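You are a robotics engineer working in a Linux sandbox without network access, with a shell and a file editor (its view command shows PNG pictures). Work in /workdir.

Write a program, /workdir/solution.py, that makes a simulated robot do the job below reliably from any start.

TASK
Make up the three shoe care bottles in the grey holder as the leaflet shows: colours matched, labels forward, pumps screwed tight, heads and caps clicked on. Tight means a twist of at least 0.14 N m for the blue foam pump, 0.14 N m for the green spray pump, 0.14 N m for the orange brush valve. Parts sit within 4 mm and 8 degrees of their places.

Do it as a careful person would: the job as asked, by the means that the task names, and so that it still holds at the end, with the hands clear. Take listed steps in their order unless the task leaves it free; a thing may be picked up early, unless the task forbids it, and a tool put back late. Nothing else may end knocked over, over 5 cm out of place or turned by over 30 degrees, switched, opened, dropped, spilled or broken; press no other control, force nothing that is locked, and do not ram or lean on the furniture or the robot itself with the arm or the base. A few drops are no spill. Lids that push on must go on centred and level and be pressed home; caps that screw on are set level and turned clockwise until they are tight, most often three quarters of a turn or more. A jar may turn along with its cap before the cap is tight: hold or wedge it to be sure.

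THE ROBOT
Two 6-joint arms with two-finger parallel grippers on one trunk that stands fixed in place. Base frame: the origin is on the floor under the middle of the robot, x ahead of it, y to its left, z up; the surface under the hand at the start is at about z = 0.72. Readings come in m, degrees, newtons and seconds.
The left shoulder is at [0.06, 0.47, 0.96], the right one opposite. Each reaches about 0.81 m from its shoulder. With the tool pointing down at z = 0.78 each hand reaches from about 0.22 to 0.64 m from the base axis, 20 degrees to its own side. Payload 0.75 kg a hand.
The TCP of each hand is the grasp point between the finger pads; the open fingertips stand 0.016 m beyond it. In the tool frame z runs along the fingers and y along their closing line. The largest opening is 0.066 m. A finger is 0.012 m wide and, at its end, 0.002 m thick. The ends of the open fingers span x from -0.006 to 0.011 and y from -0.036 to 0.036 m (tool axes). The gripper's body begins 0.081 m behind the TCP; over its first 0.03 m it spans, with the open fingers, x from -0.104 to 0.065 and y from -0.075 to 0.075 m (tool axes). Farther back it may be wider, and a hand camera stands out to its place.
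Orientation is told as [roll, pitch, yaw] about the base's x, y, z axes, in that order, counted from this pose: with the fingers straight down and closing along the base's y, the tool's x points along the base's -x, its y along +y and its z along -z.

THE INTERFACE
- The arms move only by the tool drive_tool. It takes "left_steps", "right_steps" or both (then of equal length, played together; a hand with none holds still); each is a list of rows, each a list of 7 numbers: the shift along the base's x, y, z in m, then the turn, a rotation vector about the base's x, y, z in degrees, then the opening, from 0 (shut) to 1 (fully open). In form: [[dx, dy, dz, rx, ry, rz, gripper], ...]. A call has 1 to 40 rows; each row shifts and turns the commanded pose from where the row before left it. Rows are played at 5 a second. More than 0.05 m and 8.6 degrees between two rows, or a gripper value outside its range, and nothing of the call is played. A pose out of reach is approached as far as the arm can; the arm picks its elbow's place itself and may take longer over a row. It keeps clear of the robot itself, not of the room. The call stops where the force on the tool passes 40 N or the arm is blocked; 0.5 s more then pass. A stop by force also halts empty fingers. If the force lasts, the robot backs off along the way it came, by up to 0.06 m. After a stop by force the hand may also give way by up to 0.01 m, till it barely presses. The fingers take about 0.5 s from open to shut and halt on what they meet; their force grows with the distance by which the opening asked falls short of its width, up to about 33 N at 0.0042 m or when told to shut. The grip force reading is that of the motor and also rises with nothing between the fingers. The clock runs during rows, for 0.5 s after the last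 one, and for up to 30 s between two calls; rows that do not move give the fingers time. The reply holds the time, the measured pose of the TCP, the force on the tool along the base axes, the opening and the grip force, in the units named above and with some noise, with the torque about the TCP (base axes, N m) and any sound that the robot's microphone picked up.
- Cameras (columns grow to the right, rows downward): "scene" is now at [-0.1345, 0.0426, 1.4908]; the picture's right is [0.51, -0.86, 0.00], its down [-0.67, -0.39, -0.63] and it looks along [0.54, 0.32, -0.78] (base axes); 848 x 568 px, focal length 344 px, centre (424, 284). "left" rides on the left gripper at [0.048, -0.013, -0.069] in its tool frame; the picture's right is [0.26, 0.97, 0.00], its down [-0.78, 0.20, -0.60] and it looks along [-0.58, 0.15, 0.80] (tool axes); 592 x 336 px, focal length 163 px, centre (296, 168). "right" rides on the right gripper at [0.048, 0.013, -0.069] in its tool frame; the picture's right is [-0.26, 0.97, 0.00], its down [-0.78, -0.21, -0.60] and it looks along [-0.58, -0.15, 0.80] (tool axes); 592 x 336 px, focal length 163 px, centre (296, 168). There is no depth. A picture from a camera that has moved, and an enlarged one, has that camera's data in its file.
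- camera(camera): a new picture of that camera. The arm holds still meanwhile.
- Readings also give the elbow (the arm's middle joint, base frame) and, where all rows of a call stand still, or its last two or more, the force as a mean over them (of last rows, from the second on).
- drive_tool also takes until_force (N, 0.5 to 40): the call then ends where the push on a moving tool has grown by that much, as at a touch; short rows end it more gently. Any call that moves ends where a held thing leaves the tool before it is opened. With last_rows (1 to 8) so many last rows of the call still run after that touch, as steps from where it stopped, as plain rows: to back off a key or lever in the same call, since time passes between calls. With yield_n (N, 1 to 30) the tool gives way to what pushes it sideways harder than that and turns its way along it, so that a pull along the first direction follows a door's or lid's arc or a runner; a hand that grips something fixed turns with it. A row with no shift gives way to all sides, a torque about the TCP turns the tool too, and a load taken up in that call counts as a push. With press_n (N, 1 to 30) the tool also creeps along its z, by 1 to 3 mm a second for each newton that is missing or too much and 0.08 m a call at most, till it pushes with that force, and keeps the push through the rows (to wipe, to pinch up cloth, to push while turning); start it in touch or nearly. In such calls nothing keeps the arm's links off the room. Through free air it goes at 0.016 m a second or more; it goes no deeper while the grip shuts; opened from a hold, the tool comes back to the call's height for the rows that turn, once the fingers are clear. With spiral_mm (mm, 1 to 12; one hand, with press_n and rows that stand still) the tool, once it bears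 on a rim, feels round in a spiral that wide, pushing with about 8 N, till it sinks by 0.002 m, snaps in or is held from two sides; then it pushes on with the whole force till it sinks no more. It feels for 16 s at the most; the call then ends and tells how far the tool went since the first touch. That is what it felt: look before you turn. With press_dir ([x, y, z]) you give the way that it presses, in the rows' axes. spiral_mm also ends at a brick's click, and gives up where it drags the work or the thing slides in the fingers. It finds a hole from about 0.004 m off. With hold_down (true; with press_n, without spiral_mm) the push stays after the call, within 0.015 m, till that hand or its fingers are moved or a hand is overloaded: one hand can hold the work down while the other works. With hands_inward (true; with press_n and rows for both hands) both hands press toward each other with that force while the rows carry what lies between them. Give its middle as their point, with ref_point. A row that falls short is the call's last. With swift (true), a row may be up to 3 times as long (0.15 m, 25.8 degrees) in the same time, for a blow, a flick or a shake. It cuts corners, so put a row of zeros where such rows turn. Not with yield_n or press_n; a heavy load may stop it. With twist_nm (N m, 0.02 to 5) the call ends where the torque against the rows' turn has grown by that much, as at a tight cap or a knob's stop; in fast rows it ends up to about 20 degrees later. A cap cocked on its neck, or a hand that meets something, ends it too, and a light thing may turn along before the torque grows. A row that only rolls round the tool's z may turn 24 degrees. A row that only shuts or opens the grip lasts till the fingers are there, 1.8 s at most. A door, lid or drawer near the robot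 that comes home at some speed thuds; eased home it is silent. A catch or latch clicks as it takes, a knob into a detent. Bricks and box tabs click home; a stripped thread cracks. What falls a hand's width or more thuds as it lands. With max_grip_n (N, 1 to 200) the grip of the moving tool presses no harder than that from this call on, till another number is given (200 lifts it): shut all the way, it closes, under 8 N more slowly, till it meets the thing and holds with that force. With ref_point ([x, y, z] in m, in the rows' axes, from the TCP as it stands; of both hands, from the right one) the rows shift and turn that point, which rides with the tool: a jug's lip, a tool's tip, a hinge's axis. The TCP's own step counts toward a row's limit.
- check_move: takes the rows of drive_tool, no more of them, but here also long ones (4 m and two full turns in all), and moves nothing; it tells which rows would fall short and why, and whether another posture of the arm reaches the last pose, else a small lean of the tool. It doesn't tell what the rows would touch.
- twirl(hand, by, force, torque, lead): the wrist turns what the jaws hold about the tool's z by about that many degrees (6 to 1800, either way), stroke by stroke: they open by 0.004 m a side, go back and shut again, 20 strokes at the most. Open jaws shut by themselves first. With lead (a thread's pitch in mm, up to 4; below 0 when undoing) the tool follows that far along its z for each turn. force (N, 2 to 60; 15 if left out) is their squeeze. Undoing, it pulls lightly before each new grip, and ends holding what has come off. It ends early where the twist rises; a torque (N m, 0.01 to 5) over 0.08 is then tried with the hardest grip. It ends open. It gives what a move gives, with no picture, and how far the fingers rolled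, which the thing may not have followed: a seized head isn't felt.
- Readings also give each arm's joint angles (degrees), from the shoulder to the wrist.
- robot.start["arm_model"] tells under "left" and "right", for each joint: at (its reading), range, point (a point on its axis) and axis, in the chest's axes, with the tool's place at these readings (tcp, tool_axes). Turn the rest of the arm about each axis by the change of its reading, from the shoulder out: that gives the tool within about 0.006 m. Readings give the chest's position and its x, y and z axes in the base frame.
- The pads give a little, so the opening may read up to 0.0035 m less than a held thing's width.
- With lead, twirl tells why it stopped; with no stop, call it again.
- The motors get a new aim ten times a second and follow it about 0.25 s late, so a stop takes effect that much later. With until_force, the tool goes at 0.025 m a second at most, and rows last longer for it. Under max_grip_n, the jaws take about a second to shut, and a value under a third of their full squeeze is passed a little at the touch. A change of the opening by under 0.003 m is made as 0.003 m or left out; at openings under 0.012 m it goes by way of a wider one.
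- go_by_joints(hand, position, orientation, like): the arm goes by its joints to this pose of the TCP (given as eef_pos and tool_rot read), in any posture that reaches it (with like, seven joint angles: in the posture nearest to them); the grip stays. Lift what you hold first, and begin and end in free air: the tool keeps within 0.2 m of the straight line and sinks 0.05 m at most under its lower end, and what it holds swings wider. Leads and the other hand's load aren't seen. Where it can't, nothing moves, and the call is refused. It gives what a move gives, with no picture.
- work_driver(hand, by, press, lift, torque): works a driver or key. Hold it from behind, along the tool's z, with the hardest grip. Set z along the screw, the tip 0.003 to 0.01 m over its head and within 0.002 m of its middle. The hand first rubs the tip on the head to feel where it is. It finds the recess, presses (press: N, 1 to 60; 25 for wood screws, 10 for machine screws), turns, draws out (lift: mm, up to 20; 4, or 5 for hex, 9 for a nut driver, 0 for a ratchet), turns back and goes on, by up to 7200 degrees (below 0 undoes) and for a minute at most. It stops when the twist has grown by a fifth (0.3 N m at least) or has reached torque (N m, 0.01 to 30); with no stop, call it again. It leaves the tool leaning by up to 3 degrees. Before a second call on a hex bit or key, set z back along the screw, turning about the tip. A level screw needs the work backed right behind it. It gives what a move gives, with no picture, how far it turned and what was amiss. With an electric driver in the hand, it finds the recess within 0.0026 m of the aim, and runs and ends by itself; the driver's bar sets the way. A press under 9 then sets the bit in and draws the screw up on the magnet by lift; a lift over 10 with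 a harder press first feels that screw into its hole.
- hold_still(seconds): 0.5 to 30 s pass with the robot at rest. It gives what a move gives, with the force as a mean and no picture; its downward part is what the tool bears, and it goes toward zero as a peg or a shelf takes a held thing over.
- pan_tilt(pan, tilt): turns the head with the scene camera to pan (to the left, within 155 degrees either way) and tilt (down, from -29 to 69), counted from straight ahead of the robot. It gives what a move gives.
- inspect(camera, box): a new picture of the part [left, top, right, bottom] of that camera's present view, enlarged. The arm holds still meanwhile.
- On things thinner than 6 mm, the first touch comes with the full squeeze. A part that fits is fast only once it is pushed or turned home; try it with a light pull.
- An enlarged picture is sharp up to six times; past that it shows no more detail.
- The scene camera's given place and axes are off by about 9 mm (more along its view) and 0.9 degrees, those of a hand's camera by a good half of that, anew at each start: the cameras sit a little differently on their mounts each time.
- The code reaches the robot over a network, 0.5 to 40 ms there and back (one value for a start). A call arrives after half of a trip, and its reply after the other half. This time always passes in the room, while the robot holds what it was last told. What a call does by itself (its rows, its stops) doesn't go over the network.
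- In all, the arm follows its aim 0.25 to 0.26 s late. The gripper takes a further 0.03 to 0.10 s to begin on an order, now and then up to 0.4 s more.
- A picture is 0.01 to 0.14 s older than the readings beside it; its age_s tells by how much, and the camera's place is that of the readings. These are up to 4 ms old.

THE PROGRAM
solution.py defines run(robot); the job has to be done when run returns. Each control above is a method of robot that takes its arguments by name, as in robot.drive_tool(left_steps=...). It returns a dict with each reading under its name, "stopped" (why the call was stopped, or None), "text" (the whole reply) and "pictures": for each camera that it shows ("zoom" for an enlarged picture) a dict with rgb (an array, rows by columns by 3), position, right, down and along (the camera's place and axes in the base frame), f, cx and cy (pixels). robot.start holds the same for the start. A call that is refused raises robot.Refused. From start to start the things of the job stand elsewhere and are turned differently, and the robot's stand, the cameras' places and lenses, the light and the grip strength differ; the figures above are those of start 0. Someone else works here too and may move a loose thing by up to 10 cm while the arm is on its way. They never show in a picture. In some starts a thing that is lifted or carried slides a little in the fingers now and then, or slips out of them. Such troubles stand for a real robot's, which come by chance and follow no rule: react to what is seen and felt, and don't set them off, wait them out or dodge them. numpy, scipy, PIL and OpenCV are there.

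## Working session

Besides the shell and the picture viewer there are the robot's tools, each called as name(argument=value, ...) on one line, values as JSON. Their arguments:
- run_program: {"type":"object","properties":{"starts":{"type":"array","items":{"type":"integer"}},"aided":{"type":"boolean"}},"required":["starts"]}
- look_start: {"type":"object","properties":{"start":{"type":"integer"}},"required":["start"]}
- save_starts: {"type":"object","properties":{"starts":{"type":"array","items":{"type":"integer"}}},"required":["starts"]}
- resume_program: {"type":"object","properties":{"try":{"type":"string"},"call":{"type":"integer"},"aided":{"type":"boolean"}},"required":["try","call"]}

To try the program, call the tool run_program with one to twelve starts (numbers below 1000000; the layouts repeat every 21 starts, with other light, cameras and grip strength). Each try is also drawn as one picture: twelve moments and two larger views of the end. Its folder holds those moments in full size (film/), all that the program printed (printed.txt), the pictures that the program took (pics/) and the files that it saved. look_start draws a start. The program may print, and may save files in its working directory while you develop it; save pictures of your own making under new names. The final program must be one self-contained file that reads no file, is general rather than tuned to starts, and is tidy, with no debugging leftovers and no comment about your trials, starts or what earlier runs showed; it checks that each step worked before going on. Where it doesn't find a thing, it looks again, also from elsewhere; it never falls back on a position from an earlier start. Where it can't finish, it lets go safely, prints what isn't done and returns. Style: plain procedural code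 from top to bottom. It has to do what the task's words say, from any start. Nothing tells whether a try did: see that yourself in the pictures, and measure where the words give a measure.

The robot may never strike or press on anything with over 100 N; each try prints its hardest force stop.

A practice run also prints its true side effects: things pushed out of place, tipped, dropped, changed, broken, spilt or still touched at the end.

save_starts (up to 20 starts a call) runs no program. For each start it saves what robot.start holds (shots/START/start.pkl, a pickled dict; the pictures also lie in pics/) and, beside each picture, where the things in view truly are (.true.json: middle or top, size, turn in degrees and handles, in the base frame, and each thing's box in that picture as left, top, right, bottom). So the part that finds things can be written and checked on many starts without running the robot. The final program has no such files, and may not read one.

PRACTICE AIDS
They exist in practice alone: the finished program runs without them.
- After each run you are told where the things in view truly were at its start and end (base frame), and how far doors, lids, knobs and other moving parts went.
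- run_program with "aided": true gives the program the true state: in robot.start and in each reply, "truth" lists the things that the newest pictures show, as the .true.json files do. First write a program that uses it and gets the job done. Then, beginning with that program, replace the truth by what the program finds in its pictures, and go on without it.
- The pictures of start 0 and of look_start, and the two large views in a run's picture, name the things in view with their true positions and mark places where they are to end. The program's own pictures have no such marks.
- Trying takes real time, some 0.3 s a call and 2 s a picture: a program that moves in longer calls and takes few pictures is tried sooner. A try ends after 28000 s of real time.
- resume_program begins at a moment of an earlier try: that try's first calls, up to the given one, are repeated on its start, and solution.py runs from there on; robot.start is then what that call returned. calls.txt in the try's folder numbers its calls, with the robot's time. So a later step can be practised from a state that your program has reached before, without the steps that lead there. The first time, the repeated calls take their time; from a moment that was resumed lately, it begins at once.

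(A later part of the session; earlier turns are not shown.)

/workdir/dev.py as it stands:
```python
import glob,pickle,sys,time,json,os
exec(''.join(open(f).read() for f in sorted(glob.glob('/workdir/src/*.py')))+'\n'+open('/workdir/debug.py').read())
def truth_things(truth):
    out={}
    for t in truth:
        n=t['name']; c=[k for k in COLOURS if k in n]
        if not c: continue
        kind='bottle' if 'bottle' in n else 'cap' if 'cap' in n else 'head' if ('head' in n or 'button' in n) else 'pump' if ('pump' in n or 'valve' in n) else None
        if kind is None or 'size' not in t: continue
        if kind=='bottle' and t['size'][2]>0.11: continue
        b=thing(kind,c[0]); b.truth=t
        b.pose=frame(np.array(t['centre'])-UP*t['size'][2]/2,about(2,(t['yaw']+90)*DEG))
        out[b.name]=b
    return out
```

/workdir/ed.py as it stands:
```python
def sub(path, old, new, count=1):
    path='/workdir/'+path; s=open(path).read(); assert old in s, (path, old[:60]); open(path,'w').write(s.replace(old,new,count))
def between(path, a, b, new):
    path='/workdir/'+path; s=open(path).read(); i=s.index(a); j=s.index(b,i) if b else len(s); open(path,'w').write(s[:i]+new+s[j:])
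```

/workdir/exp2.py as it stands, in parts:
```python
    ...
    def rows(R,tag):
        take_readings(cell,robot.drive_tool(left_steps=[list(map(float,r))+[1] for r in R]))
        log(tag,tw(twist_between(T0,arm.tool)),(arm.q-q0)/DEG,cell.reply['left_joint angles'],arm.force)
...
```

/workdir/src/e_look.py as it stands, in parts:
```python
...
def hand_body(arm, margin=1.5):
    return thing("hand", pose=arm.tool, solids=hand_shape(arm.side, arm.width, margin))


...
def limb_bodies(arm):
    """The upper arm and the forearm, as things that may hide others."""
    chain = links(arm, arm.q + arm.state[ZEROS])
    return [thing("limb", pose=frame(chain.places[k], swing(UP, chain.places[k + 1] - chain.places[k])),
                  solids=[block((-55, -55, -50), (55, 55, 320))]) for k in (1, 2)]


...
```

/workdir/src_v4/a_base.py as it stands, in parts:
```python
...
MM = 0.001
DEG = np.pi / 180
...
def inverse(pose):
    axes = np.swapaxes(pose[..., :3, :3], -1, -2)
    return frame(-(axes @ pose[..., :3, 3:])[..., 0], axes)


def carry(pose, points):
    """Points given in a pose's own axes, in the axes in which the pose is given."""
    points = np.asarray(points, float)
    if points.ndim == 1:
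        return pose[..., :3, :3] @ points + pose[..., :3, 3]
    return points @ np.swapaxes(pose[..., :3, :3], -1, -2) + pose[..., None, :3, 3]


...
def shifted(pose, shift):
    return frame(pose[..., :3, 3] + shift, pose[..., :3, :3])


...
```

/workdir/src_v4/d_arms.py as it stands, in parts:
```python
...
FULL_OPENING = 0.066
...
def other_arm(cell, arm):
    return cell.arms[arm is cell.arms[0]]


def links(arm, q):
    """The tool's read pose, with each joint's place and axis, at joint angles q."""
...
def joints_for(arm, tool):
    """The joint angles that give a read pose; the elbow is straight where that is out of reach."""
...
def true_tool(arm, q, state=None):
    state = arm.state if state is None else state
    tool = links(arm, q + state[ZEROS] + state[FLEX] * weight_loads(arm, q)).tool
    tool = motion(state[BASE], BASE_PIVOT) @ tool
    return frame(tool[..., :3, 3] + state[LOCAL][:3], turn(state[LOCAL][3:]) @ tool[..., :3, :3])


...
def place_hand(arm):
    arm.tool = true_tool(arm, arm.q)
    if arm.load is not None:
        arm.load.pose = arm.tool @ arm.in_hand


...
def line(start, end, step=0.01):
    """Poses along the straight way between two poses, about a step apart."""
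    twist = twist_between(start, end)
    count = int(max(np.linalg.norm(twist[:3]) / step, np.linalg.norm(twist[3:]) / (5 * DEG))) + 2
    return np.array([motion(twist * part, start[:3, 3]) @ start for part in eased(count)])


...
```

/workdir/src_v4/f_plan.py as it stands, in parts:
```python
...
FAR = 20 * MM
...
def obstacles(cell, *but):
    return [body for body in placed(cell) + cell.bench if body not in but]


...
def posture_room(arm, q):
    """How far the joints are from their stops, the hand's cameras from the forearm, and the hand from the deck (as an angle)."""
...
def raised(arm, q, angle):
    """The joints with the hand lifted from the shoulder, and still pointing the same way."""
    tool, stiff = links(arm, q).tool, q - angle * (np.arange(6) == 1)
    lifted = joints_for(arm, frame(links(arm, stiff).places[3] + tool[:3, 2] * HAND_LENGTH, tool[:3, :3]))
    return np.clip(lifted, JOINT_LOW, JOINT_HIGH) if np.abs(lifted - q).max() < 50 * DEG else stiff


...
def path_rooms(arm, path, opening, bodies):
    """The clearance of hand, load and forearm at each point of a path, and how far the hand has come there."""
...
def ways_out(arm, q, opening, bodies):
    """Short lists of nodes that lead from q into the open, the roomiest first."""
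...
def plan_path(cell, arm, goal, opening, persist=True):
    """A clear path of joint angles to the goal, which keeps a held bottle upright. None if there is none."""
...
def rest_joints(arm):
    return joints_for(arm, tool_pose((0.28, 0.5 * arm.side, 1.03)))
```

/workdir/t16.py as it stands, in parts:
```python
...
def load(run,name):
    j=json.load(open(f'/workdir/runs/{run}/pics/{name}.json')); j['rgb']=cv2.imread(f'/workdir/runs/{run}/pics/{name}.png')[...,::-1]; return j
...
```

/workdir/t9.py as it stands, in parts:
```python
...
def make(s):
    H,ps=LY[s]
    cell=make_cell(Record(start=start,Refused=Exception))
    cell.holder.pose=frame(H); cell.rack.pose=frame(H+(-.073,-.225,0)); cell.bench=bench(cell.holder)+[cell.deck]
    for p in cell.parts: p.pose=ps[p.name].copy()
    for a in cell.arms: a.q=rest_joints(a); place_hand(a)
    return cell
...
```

```bash
cd /workdir && python3 -c "
import pickle; pickle.dump(pickle.load(open('/tmp/c1.pkl','rb'))+pickle.load(open('/tmp/c2.pkl','rb')),open('carries.pkl','wb'))"; cat > t51.py <<'EOF'
from t9 import *
C=pickle.load(open('carries.pkl','rb')); cells={}
def setup(c):
    s,name,ai,q,goal,in_hand,width,pi,poses=c
    cell=cells.get(s) or cells.setdefault(s,make(s))
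    for b,(pose,f) in zip(cell.parts,poses): b.pose,b.fitted=pose.copy(),f
    for a in cell.arms: a.load=None; a.q=rest_joints(a); a.width=FULL_OPENING; place_hand(a)
    arm=cell.arms[ai]; arm.load=cell.parts[pi]; arm.in_hand=in_hand; arm.q=q; arm.width=width; place_hand(arm)
    return cell,arm,goal
if __name__=='__main__':
    R=[]; t=time.time()
    for c in C[int(sys.argv[2])::int(sys.argv[3])]:
        cell,arm,goal=setup(c); t1=time.time()
        path=plan_path(cell,arm,goal,arm.width)
        if path is None: print('NONE',c[:2]); continue
        P=carry(true_tool(arm,path)@arm.in_hand,arm.load.solids[0].middle); P=(P-cell.holder.pose[:3,3])/MM
        R.append((c[0],c[1],arm.name[0],P,time.time()-t1))
    pickle.dump(R,open(sys.argv[1],'wb'))
EOF
cat > t52.py <<'EOF'
import pickle,sys,numpy as np,cv2
R=[r for f in sys.argv[1:] for r in pickle.load(open(f,'rb'))]
np.set_printoptions(precision=0,suppress=True)
print(len(R),'rows',np.percentile([len(r[3]) for r in R],[10,50,90,99]),'total rows',sum(len(r[3]) for r in R),'length m %.1f'%sum(np.linalg.norm(np.diff(r[3],axis=0),axis=1).sum()/1000 for r in R),'cpu',np.percentile([r[4]*10 for r in R],[50,90,100])/10)
for k in 'BPHC':
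    P=np.vstack([r[3] for r in R if r[1][1]==k]); print(k,len(P),'z',np.percentile(P[:,2],[25,50,75,90,99]),'x',np.percentile(P[:,0],[1,5,10,25,50,90,99]),'near edge %.3f'%np.mean(P[:,0]<-216+.25*P[:,2]),'off %.3f'%np.mean(P[:,0]<-216))
im=np.full((1000,1300,3),255,np.uint8)
for r in R:
    col={'B':(0,0,0),'P':(255,0,0),'H':(0,0,255),'C':(0,160,0)}[r[1][1]]; P=r[3]
    cv2.polylines(im,[np.c_[550-P[:,1],200-P[:,0]].astype(np.int32)],False,col,1); cv2.polylines(im,[np.c_[550-P[:,1],990-P[:,2]].astype(np.int32)],False,col,1)
cv2.line(im,(0,416),(1300,416),(200,0,200),2); cv2.rectangle(im,(435,164),(665,236),(0,200,200),2); cv2.imwrite('v/a.png',im)
EOF
export OMP_NUM_THREADS=1; time ( python3 t51.py /tmp/r1.pkl 0 2 & python3 t51.py /tmp/r2.pkl 1 2; wait ); python3 t52.py /tmp/r1.pkl /tmp/r2.pkl
```

```text
NONE (18, 'gP~')
308 rows [16. 30. 54. 69.] total rows 9990 length m 125.4 cpu [0. 1. 2.]
B 1882 z [104. 129. 172. 191. 205.] x [-176. -159. -127.  -89.  -28.   10.   53.] near edge 0.005 off 0.000
P 3828 z [111. 174. 227. 296. 409.] x [-198. -176. -161. -116.  -64.    0.   64.] near edge 0.035 off 0.002
H 2410 z [107. 162. 205. 271. 369.] x [-190. -174. -144.  -84.  -40.   -1.   46.] near edge 0.015 off 0.006
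C 1870 z [123. 180. 215. 272. 387.] x [-180. -161. -133.  -81.  -37.   -1.   39.] near edge 0.004 off 0.000
real	1m11.294s
user	2m14.328s
sys	0m2.814s
```

View /workdir/v/a.png

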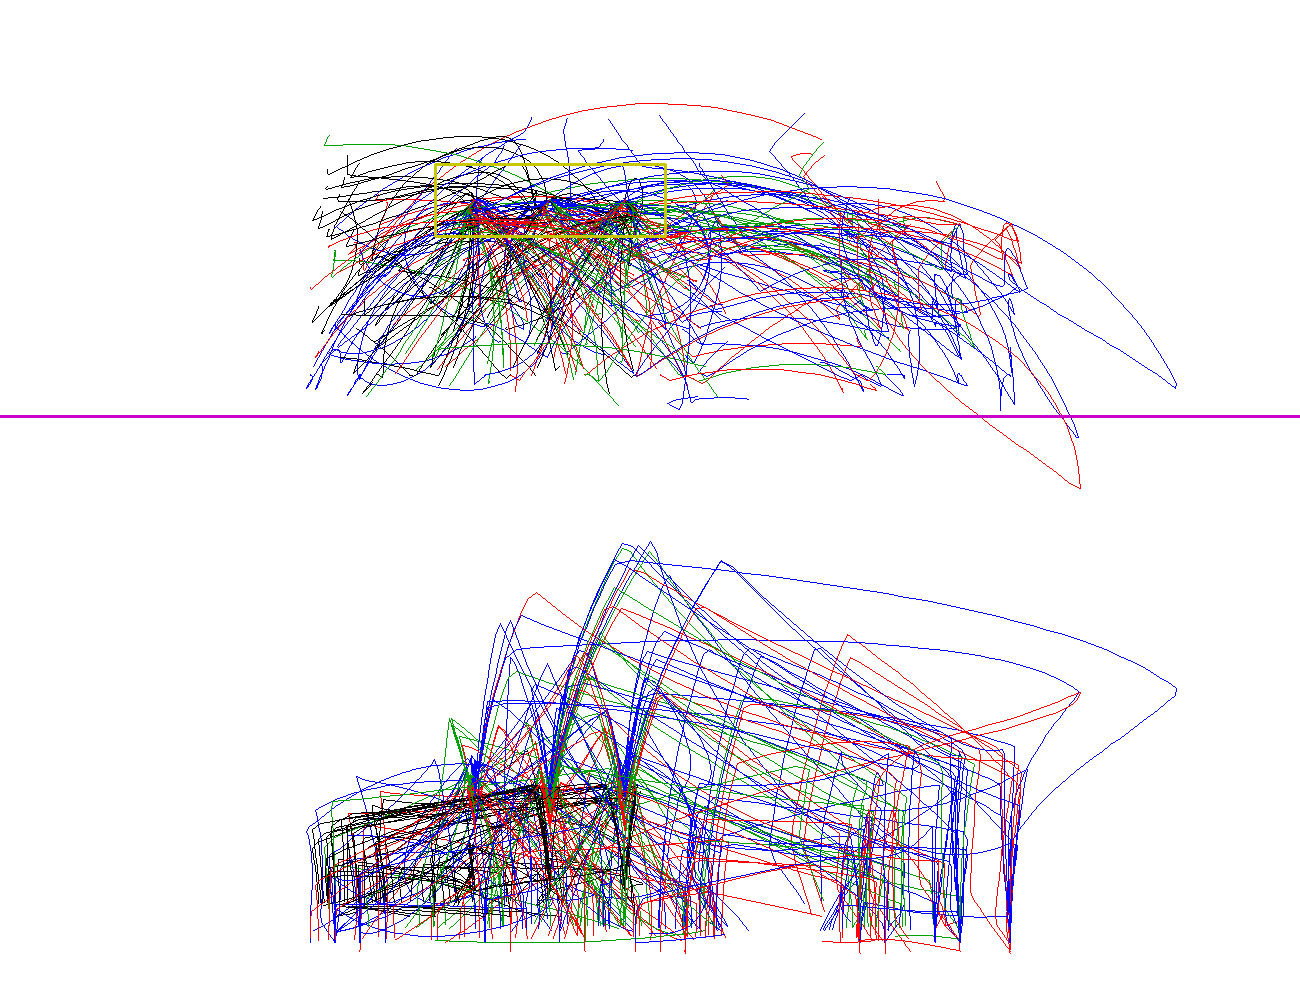

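```bash
cd /workdir && cat exp20.py; ls -d runs/027*; grep -h "DROP\|drop\|thud\|TRUTH" runs/027*/log.txt | cut -c1-220 | head -60
```

```text
def drop(cell, part):
    plan = plan_for(cell, part, False)
    if plan is None or plan.part is not part: return False
    take(cell, plan); arm = plan.arm
    seat = seat_of(cell, part) if cell.random.uniform() < 0.5 else plan.pose
    goal = joints_to_reach(arm, shifted(plan.tool, 0.09 * UP))
    for _ in range(40):
        tilt = motion(np.r_[0, 0, 0.03, unit(np.r_[cell.random.normal(size=2), 0]) * cell.random.uniform(30, 65) * DEG], core(part)) @ arm.tool
        q = joints_to_reach(arm, tilt)
        if posture_room(arm, q) > 0 and np.abs(q - arm.q).max() < 1.3 and hand_clearance(arm, tilt[None], FULL_OPENING, obstacles(cell, part))[0] > 10 * MM:
            travel(cell, arm, q); break
    log('DROP', part.name, (core(part) / MM).round(0), part.pose[:3, 2])
    arm.load = None; set_opening(cell, arm, FULL_OPENING); cell.robot.hold_still(seconds=3)
    part.pose, cell.upset = None, True
    return True

def run(robot):
    cell = make_cell(robot); survey(cell); take_stock(cell)
    rng = np.random.default_rng(int(abs(robot.start['right_eef_pos'][0]) * 1e5)); cell.random = rng
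    parts = [p for p in cell.parts if p.kind in KINDS[2:]]
    costs = {p: pick_costs(cell, p, obstacles(cell, p)).min() for p in parts}
    parts = [p for p in rng.permutation(np.array(parts, object)) if costs[p] < 4][:4]
    for n, part in enumerate(parts):
        try:
            if not drop(cell, part): continue
        except Trouble as t:
            log('TROUBLE', t)
        spoil = n % 2 == 1
        for k in range(7):
            try:
                take_stock(cell); checkpoint(cell, 'stock')
                T = compare(cell, 'state', [part]).get(part.name)
                if cell.reply['time'] > 1000: break
                if part.pose[2, 2] > 0.99:
                    if T and T['tilt'] > 90:
                        log('WRONG WAY', part.name); part.pose = come_to_rest(Record(**{**vars(part), 'pose': motion(np.r_[0, 0, 0, np.pi * part.pose[:3, 0]], core(part)) @ part.pose})); part.oriented = True
                    elif spoil and k == 0:
                        drop(cell, part); spoil = False; continue
                    else: break
                if spoil and abs(part.pose[2, 2]) < 0.3:
                    log('SPOIL', part.name); part.pose = motion(np.r_[0, 0, 0, np.pi * part.pose[:3, 0]], core(part)) @ part.pose; spoil = False
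                plan = plan_for(cell, part, False)
                if plan is None: log('NOPLAN', part.name); look_closer(cell, part); part.troubles += 1; continue
                log("PLAN", plan.part.name, plan.arm.name, "cost %.1f" % plan.cost, "pinch" * (plan.lift is not None), "from", plan.part.pose[:3, 2], "to", plan.pose[:3, 2], "t", cell.reply["time"])
                take(cell, plan); put_down(cell, plan); plan.part.oriented = False
            except Trouble as t:
                log('TROUBLE', t); part.troubles += 1; part.oriented = False
        if cell.reply['time'] > 850: break
    wind_up(cell)
runs/027_start0
runs/027_start1
runs/027_start2
runs/027_start3
runs/027_start4
runs/027_start5
runs/027_start7
runs/027_start8
TRUTH stock bB[-0.1 -0.1 -0.1]y1 gB[-0.3 1 -0.2]y-1 oB[0.1 0.6 -0.1]y-0 bP[2.6 -2.2 -6.3] gP[-0.6 -0.9 0.6] oP[-0.5 -0.1 0.6] bH[-0.3 -0.5 -0.1] gH[-0.4 0.4 -0.1] oH[-0.7 -0 0] bC[-0.1 -0.9 -0] gC[-0.6 -0.1 -0] oC[-0.4 -
TRUTH lifted bC[-0.2 -0.6 0.3] true[-55 -383 59] yaw-170.0 tilt0 mine tilt0.4
DROP blue cap [421 -83 811] [-0.29 0.6 0.74]
TRUTH stock bB[-0.2 -0.1 -0.1]y1 gB[-0.3 1 -0.2]y-1 oB[0.1 0.6 -0.1]y-0 bP[2.5 -2.2 -6.3] gP[-0.5 -0.2 0.6] oP[0.2 0.1 0.6] gH[-0.4 0.4 -0.1] oH[-0.4 -0.2 0] bC[0.1 -2.3 0.2] gC[-0.6 -0.1 -0] oC[-0.1 -0.2 0]
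TRUTH state bC[0.1 -2.3 0.2] true[-52 -368 17] yaw-153.0 tilt89 mine tilt90.0
TRUTH stock bB[-0.2 -0.2 -0.1]y1 gB[-0.3 0.8 -0.2]y-1 oB[0.1 0.5 -0.1]y-0 bP[2.9 -0.2 -5.4] gP[-0.7 -0.8 0.6] oP[-0.5 -0.2 0.6] bH[-0.2 -0.3 -0.1] gH[-0.4 0.3 -0.1] oH[-0.6 -0 0] bC[-1.1 -1.6 0.2] gC[-0.5 -0.1 -0] oC[-0.
TRUTH state bC[-1.1 -1.6 0.2] true[-52 -368 17] yaw-153.0 tilt89 mine tilt90.0
TRUTH stock bB[-0.2 -0.1 -0.1]y1 gB[-0.3 0.9 -0.2]y-1 oB[0.1 0.5 -0.1]y-0 bP[2.8 0.8 -4.5] gP[-0.5 -0.7 0.6] oP[-0.4 -0.4 0.6] gH[-0.4 0.3 -0.1] oH[-0.4 0.2 0] bC[-0.7 -1.3 0.2] gC[-0.8 -0.2 -0] oC[0.2 0 0]
TRUTH state bC[-0.7 -1.3 0.2] true[-52 -368 17] yaw-153.0 tilt89 mine tilt90.0
TRUTH stock bB[-0.2 -0.1 -0.1]y1 gB[-0.3 0.9 -0.2]y-1 oB[0.1 0.5 -0.1]y-0 bP[2.5 1.2 -3.8] gP[-0.8 -0.3 0.6] oP[-0.5 -0.2 0.6] bH[-0.1 -0.5 -0.1] gH[-0.4 0.3 -0.1] oH[-0.6 0 0] bC[-0.8 -1.3 0.2] gC[-0.5 -0.1 -0]
TRUTH state bC[-0.8 -1.3 0.2] true[-52 -368 17] yaw-153.0 tilt89 mine tilt90.0
TRUTH stock bB[-0.2 -0.1 -0.1]y1 gB[-0.3 0.9 -0.2]y-1 oB[0.1 0.5 -0.1]y-0 gP[-0.7 -0.6 0.6] oP[-0.5 -0.1 0.6] bH[-0 -0.5 -0.1] gH[-0.4 0.3 -0.1] bC[-0.7 -1.5 0.2] gC[-0.5 -0.1 -0]
TRUTH state bC[-0.7 -1.5 0.2] true[-52 -368 17] yaw-153.0 tilt89 mine tilt90.0
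TRUTH stock bB[-0.2 -0.1 -0.1]y1 gB[-0.3 0.9 -0.2]y-1 oB[0.1 0.5 -0.1]y-0 bP[2.2 1.4 -3.2] gP[-0.6 -0.6 0.6] oP[-0.2 -0.2 0.6] bH[0.1 -0.8 -0.1] gH[-0.5 0.3 -0.1] oH[-0.4 0.1 0] bC[-0.7 -1.3 0.2] gC[-0.6 -0.1 -0]
TRUTH state bC[-0.7 -1.3 0.2] true[-52 -368 17] yaw-153.0 tilt89 mine tilt90.0
TRUTH lifted bC[-0 -0.8 0] true[-50 -367 57] yaw-153.0 tilt89 mine tilt89.3
TRUTH hover bC[0.2 -1.2 -0.5] true[-174 -332 48] yaw148.0 tilt91 mine tilt90.6
TRUTH put bC[-0.7 -0.9 0.2] true[-179 -331 17] yaw149.0 tilt89 mine tilt90.0
TRUTH stock bB[-0.2 -0.1 -0.2]y1 gB[-0.3 0.9 -0.2]y-1 oB[0 0.6 -0.1]y0 bP[2.1 1.4 -3.1] gP[-0.9 -0.8 0.6] oP[-0.5 -0.2 0.6] bH[-0.1 -0.3 -0.1] gH[-0.5 0.3 -0.1] oH[-0.7 0.1 0] bC[-0.8 -1.1 0.2] gC[-0.6 -0.1 -0] oC[-0.3 -
TRUTH state bC[-0.8 -1.1 0.2] true[-179 -331 17] yaw149.0 tilt89 mine tilt90.0
TRUTH lifted bC[-0.1 -1.6 0.2] true[-180 -332 58] yaw149.0 tilt90 mine tilt89.9
TRUTH hover bC[-0.1 -1.4 -0.7] true[-176 -333 48] yaw149.0 tilt90 mine tilt90.3
TRUTH put bC[-0.8 -0.2 0.2] true[-174 -332 17] yaw149.0 tilt89 mine tilt90.0
TRUTH lifted gC[-0.7 -1 -1.7] true[-131 -90 60] yaw96.0 tilt0 mine tilt0.1
DROP green cap [341 209 808] [0.31 -0.56 0.77]
TRUTH stock bB[-0.4 -0.7 -0.2]y0 gB[0.2 0.9 -0.2]y-1 oB[0 0.8 -0.1]y2 bP[1.7 1.3 -2.8] gP[-0.5 -0.5 0.6] oP[-0.5 -1 0.6] gH[-0.4 0.4 -0.1] oH[-0.6 0.2 0] bC[-0.5 -0.3 0.2] gC[1.8 2.1 -4.1] oC[-0.5 -0.3 0]
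TRUTH state gC[1.8 2.1 -4.1] true[-148 -95 17] yaw179.0 tilt89 mine tilt88.6
TRUTH lifted gC[0.4 1.1 -0.7] true[-148 -94 58] yaw-173.0 tilt92 mine tilt90.3
TRUTH hover gC[0.8 -0.6 0.2] true[-174 -86 49] yaw155.0 tilt92 mine tilt90.4
TRUTH put gC[-0.3 1.1 0.2] true[-173 -85 17] yaw147.0 tilt89 mine tilt90.0
TRUTH stock bB[-0.2 -0.1 -0.2]y1 gB[-0.3 1 -0.2]y-1 oB[0 0.5 -0.1]y0 bP[1.7 1.2 -2.6] gP[-0.6 -0.9 0.6] oP[-0.5 -0.2 0.6] bH[-0.3 -0.5 -0.1] gH[-0.5 0.3 -0.1] oH[-0.7 0 0] bC[-0.6 -0.2 0.2] gC[-0.4 1.2 0.2] oC[-0.4 -0.4 
TRUTH state gC[-0.4 1.2 0.2] true[-173 -85 17] yaw147.0 tilt89 mine tilt90.0
TRUTH lifted gC[-2.8 1 0.2] true[-173 -85 57] yaw148.0 tilt90 mine tilt89.4
TRUTH hover gC[-1.4 0.1 -0.2] true[-174 -83 46] yaw-31.0 tilt90 mine tilt89.6
TRUTH put gC[-0.4 -0.6 0.2] true[-174 -85 17] yaw-33.0 tilt89 mine tilt90.0
TRUTH stock bB[-0.2 -0.1 -0.2]y1 gB[-0.3 1 -0.2]y-1 oB[0.1 0.5 -0.1]y-0 bP[1.7 1.1 -2.6] gP[-0.6 -0.9 0.6] oP[-0.5 -0.2 0.6] bH[-0.3 -0.5 -0.1] gH[-0.5 0.3 -0.1] oH[-0.7 0 0] bC[-0.6 -0.2 0.2] gC[-0.4 -0.5 0.2] oC[-0.5 -
TRUTH state gC[-0.4 -0.5 0.2] true[-174 -85 17] yaw-33.0 tilt89 mine tilt90.0
TRUTH lifted gC[0.3 -1.4 -0.1] true[-174 -86 59] yaw-33.0 tilt89 mine tilt90.3
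TRUTH hover gC[-0.6 -0.7 -0.5] true[-100 -60 51] yaw-115.0 tilt1 mine tilt0.7
TRUTH put gC[-0.6 -0.1 -0] true[-99 -59 20] yaw-115.0 tilt0 mine tilt0.0
TRUTH stock bB[-0.2 -0.1 -0.2]y1 gB[-0.3 1 -0.2]y-1 oB[0.1 0.5 -0.1]y-0 bP[1.2 0.9 -2] gP[-0.6 -0.9 0.6] oP[-0.5 -0.2 0.6] bH[-0.3 -0.5 -0.1] gH[-0.5 0.3 -0.1] oH[-0.7 -0 0] bC[-0.6 -0.2 0.2] gC[-0.9 0.4 -0] oC[-0.4 -0.4
TRUTH state gC[-0.9 0.4 -0] true[-99 -59 20] yaw-115.0 tilt0 mine tilt0.0
TRUTH lifted gH[-0.7 -0.1 -1.4] true[-163 -1 49] yaw141.0 tilt0 mine tilt0.8
DROP green head [307 298 797] [-0.29 -0.77 0.57]
TRUTH stock bB[-0.2 -0.1 -0.2]y1 gB[-0.3 1 -0.2]y-1 oB[0 0.5 -0.1]y-0 bP[1.2 0.9 -2] gP[-0.6 -0.9 0.6] oP[-0.5 -0.2 0.6] bH[-0.3 -0.5 -0.1] gH[-0.7 0 0.3] oH[-0.7 0.1 0] bC[-0.6 -0.2 0.2] gC[-0.9 0.4 -0] oC[-0.5 -0.3 0]
TRUTH state gH[-0.7 0 0.3] true[-128 52 10] yaw-22.0 tilt90 mine tilt90.0
TRUTH lifted gH[-1 -0.1 -0.4] true[-128 52 51] yaw-21.0 tilt90 mine tilt90.2
TRUTH hover gH[-0.4 -0.7 0.4] true[-173 -159 37] yaw-36.0 tilt2 mine tilt1.6
TRUTH put gH[-0.3 -0.2 -0] true[-172 -161 9] yaw-35.0 tilt0 mine tilt0.0
TRUTH stock bB[-0.2 -0.1 -0.2]y1 gB[-0.3 1 -0.2]y-1 oB[0.1 0.5 -0.1]y-0 bP[0.9 0.6 -1.6] gP[-0.6 -0.8 0.6] oP[-0.5 -0.2 0.6] bH[-0.3 -0.5 -0.1] gH[-0.4 -0.2 -0] oH[-0.7 0 0] bC[-0.6 -0.2 0.2] gC[-0.9 0.4 -0] oC[-0.4 -0.3
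TRUTH state gH[-0.4 -0.2 -0] true[-172 -161 9] yaw-35.0 tilt0 mine tilt0.0
TRUTH stock bB[-0 0.8 -0.2]y1 gB[0 1 -0.1]y-0 oB[-0.2 0.3 -0.1]y0 bP[-0.7 0.1 0.6] gP[-1.5 0.9 0.6] oP[0.7 -0.6 -2.4] bH[-0.4 0.1 -0.1] gH[-0.4 0.6 -0.1] oH[-0.5 -1.4 0] bC[-0.6 0.3 -0] gC[-0.5 -0.2 0] oC[-0.7 -1 0]
TRUTH lifted gC[0.5 -0.5 0.2] true[-25 -150 59] yaw66.0 tilt0 mine tilt0.0
DROP green cap [432 -190 809] [-0.35 0.41 0.84]
TRUTH stock bB[-0.1 0.8 -0.2]y0 gB[-0 1 -0.1]y-0 oB[-0.2 0.4 -0.1]y0 bP[-0.8 0.1 0.6] gP[-1.5 1 0.6] oP[0.8 -0.5 -2.4] bH[-0.5 0.1 -0.1] gH[-0.4 0.5 -0.1] oH[-0.5 -1.3 0] bC[-0.7 0.3 0] gC[-0.4 -0.6 0] oC[-0.8 -0.9 0]
TRUTH state gC[-0.4 -0.6 0] true[-16 -162 20] yaw76.0 tilt0 mine tilt0.0
TRUTH lifted gH[0 0.3 -0.2] true[-82 -25 49] yaw38.0 tilt0 mine tilt0.8
DROP green head [372 -62 796] [0.51 -0.1 0.85]
TRUTH stock bB[-0.1 1.3 -0.2]y0 gB[-0.3 1.3 -0.1]y2 oB[0.5 0.2 -0.1]y0 bP[-0.1 -0.2 0.6] gP[-1.1 0.8 0.6] oP[0.8 0 -2.4] bH[-0.3 -0.2 -0.1] gH[0 0.6 -0] oH[-0.1 -1.4 0] bC[-0.7 -0 0] gC[0.1 -0.4 -0] oC[-0.7 -0.8 0]
TRUTH state gH[0 0.6 -0] true[-111 -24 9] yaw132.0 tilt180 mine tilt180.0
```

```bash
cd /workdir && sed -n 270,420p runs/026_start22/log.txt | grep "PLAN\|TROUBLE\|guess\|TRUTH\|label\|SEATED\|refit" | cut -c1-230 | head -50; ls runs/026_start22 | grep -v "^cp\|^fit"; cat runs/026_start22/printed.txt
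```

```text
TROUBLE the green bottle slipped out of the fingers
front label blue bottle 45.0 38.0
  guess green bottle view 0 [340 118 764] [0 -0 1] own 0.99 all 497/498
  guess green bottle view 0 [339 117 766] [-0 -0 1] own 0.99 all 496/497
label green bottle [[85, 8], [0, 0], [0, 0], [0, 0]]
label green bottle [[85, 8], [70, 0], [52, 2], [0, 0]]
TRUTH stock bB[-0.1 -0 -0.4]y0 gB[-0.9 0.7 -0.1]y0 oB[-0 0.6 -0.1]y-0 bP[-0.7 -0.1 0.6] gP[-1.4 1.1 1.5] oP[-0.7 -1.2 0.6] bH[-0.3 -0 -0.1] gH[-0.3 0.4 -0.1] oH[-0.3 -1 0] bC[-0.7 0.1 -0] gC[-0.3 -0.3 -0] oC[-0.5 -0.9 0]
PLAN orange bottle left cost 2.7 relay  w 42.0 lean 0 0 t 365.4
TRUTH lifted oB[0.2 0.5 -0.4]y1 true[-48 174 90] yaw18.0 tilt0 mine tilt0.1
TRUTH hover oB[-0.2 0.7 -0.1]y0 true[-176 14 81] yaw-45.0 tilt0 mine tilt0.3
TRUTH put oB[-0.6 0.4 -0.1]y0 true[-173 13 51] yaw-45.0 tilt0 mine tilt0.0
front label blue bottle 45.0 38.0
TRUTH stock bB[-0.2 0.2 -0.3]y0 gB[-0.1 0.4 -0.1]y0 oB[-0.4 0.4 -0.1]y0 bP[-0.7 -0.1 0.6] gP[-1.4 1 1.5] oP[-0.7 -1.2 0.6] bH[-0.3 0 -0.1] gH[-0.3 0.4 -0.1] oH[-0.2 -1 0] bC[-0.6 -0 -0] gC[-0.3 -0.2 -0] oC[-0.4 -0.9 0]
PLAN orange bottle right cost 0.1 final  w 42.0 lean 10 10 t 430.1
  refit orange bottle -115 0.26 [0 0 0 0 0 0] -113 0.29 [0.2 -0.2 -7.1 -0.5 -1 0.4] 206 0.99 [-0.3 -0.5 -32.3 -0.5 0.2 -0.7]
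TRUTH lifted oB[-0 0.6 0]y-2 true[-174 12 59] yaw-45.0 tilt0 mine tilt0.6
TRUTH hover oB[-0.1 -0.2 -0.3]y0 true[-2 -74 107] yaw-89.0 tilt1 mine tilt0.6
calls.txt
film
film.png
log.txt
moves.pkl
pics
printed.txt
solution.py
Setback: the green bottle slipped out of the fingers.
Looking for the green bottle again.
All three bottles are made up.
```

View /workdir/runs/026_start22/film.png

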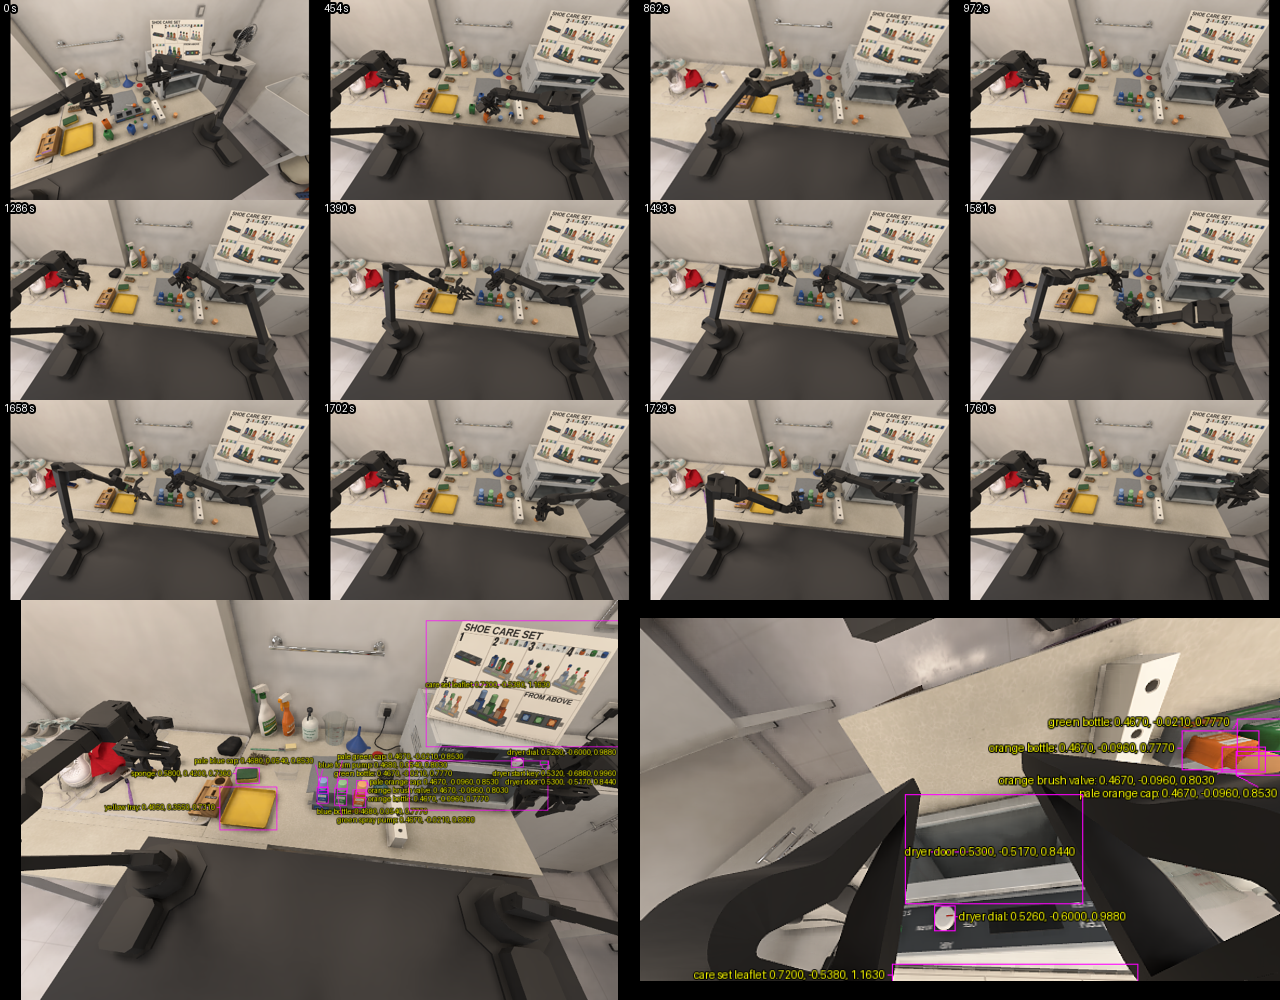

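```bash
cd /workdir
cat > e5.py <<'EOF'
from ed import *
between('src/f_plan.py', 'def through(', '    pace =', '''def efforts(nodes):
    """How long the joints take from each node to the next."""
    return np.abs(np.diff(nodes, axis=0) * (1, 1.4, 1, 0.45, 0.6, 0.3)).max(1) + 1e-6


def through(arm, nodes, fine):
    """Joint angles along straight lines through the nodes: close enough to check, or spaced as rows."""
    nodes = np.array(nodes)
    marks = np.r_[0, np.cumsum(efforts(nodes))]
''')
between('src/f_plan.py', 'def plan_path(', 'def rest_joints', '''def route_merit(arm, nodes, opening, bodies):
    """0 if the way through the nodes keeps well clear of the bodies, and the less the tighter it is."""
    path, fine = (through(arm, nodes, each) for each in (False, True))
    posture = posture_room(arm, fine)
    if np.abs(np.diff(np.vstack([arm.q, path]), axis=0)).max() > 25 * DEG or posture.min() < min(posture[0], posture[-1], 0) - DEG:
        return -np.inf
    rooms, gone = path_rooms(arm, fine, opening, bodies)
    wanted = np.minimum(0.9 * FAR, np.minimum(rooms[0] + 0.15 * gone, rooms[-1] + 0.15 * (gone[-1] - gone))) - 1 * MM
    return 0.0 if np.all(rooms >= wanted) else (rooms - np.minimum(wanted, 3 * MM)).min() + 0.05 * (rooms - wanted).min() - 20 * MM


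def exposure(cell, arm, nodes):
    """How long and how high a way carries the load, and how far from the middle of the open table."""
    shares = np.linspace(0.1, 0.9, 5)[:, None, None]
    tools = true_tool(arm, nodes[:-1] + shares * np.diff(nodes, axis=0))
    places = carry(inverse(cell.holder.pose) @ tools @ arm.in_hand, arm.load.solids[0].middle)
    harm = np.maximum(places[..., 2], 0.07) + 0.4 * np.abs(places[..., 0] + 0.09) + 3 * np.maximum(-0.14 - places[..., 0], 0)
    return harm.mean(0) @ efforts(nodes)


def safer_way(cell, arm, nodes, opening, bodies):
    """Shifts the nodes of a clear way bit by bit so that a fall of the load would do less harm."""
    longest = efforts(nodes).argmax()
    nodes = np.insert(nodes, longest + 1, nodes[longest:longest + 2].mean(0), axis=0)
    least, checks = exposure(cell, arm, nodes), 0
    for _ in range(300):
        k, trial = cell.random.integers(1, len(nodes) - 1), nodes.copy()
        drawn = np.array([1, 4, 1]) * cell.random.exponential(size=3) ** 2
        near = drawn @ nodes[k - 1:k + 2] / drawn.sum()
        trial[k] = joints_for(arm, shifted(links(arm, near).tool, cell.random.normal(size=3) * 0.02))
        if checks < 50 and np.abs(trial[k] - near).max() < 15 * DEG and exposure(cell, arm, trial) < 0.985 * least:
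            checks += 1
            if route_merit(arm, trial, opening, bodies) == 0:
                nodes, least = trial, exposure(cell, arm, trial)
    return nodes


def plan_path(cell, arm, goal, opening, persist=True):
    """A clear path of joint angles to the goal, which keeps a held bottle upright. None if there is none."""
    other = other_arm(cell, arm)
    bodies = obstacles(cell, arm.load) + [hand_body(other, 20)] + limb_bodies(other)
    angles = (19, 30) if any(part.pose is None for part in cell.parts) else (0, 5, 11, 19, 30)
    pairs = sorted(itertools.product(angles, repeat=2), key=lambda pair: max(pair) + sum(pair))

    def routes():
        for first, last in pairs:
            yield [raised(arm, arm.q, first * DEG), raised(arm, goal, last * DEG)]
        if persist:
            outs, ins = ([[raised(arm, q, 15 * DEG)]] + ways_out(arm, q, opening, bodies) for q in (arm.q, goal))
            for between in ([], [rest_joints(arm)]):
                yield from (out + between + back[::-1] for out in outs for back in ins)

    best, best_merit = None, -22 * MM if persist else -1 * MM
    for route in routes():
        nodes = np.array([arm.q, *route, goal])
        merit = route_merit(arm, nodes, opening, bodies)
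        if merit > best_merit:
            best, best_merit = nodes, merit
        if merit == 0:
            break
    if best_merit == 0 and arm.load is not None and angles[0] == 0:
        best = safer_way(cell, arm, best, opening, bodies)
    return None if best is None else through(arm, best, False)


''')
EOF
python3 e5.py; export OMP_NUM_THREADS=1; time ( python3 t51.py /tmp/r3.pkl 0 2 & python3 t51.py /tmp/r4.pkl 1 2; wait ); python3 t52.py /tmp/r3.pkl /tmp/r4.pkl
```

```text
NONE (18, 'gP~')
308 rows [13. 23. 37. 55.] total rows 7467 length m 97.6 cpu [1. 1. 2.]
B 1502 z [ 95. 103. 116. 166. 194.] x [-169. -133. -112.  -88.  -40.    9.   64.] near edge 0.000 off 0.000
P 2759 z [ 76. 120. 192. 208. 285.] x [-174. -152. -132. -104.  -63.    6.   59.] near edge 0.002 off 0.000
H 1805 z [ 68. 116. 162. 184. 297.] x [-196. -159. -127.  -89.  -52.    0.   68.] near edge 0.015 off 0.008
C 1401 z [ 80. 147. 181. 191. 248.] x [-175. -144. -120.  -89.  -50.   -0.   53.] near edge 0.001 off 0.000
real	2m35.180s
user	4m58.352s
sys	0m2.814s
```

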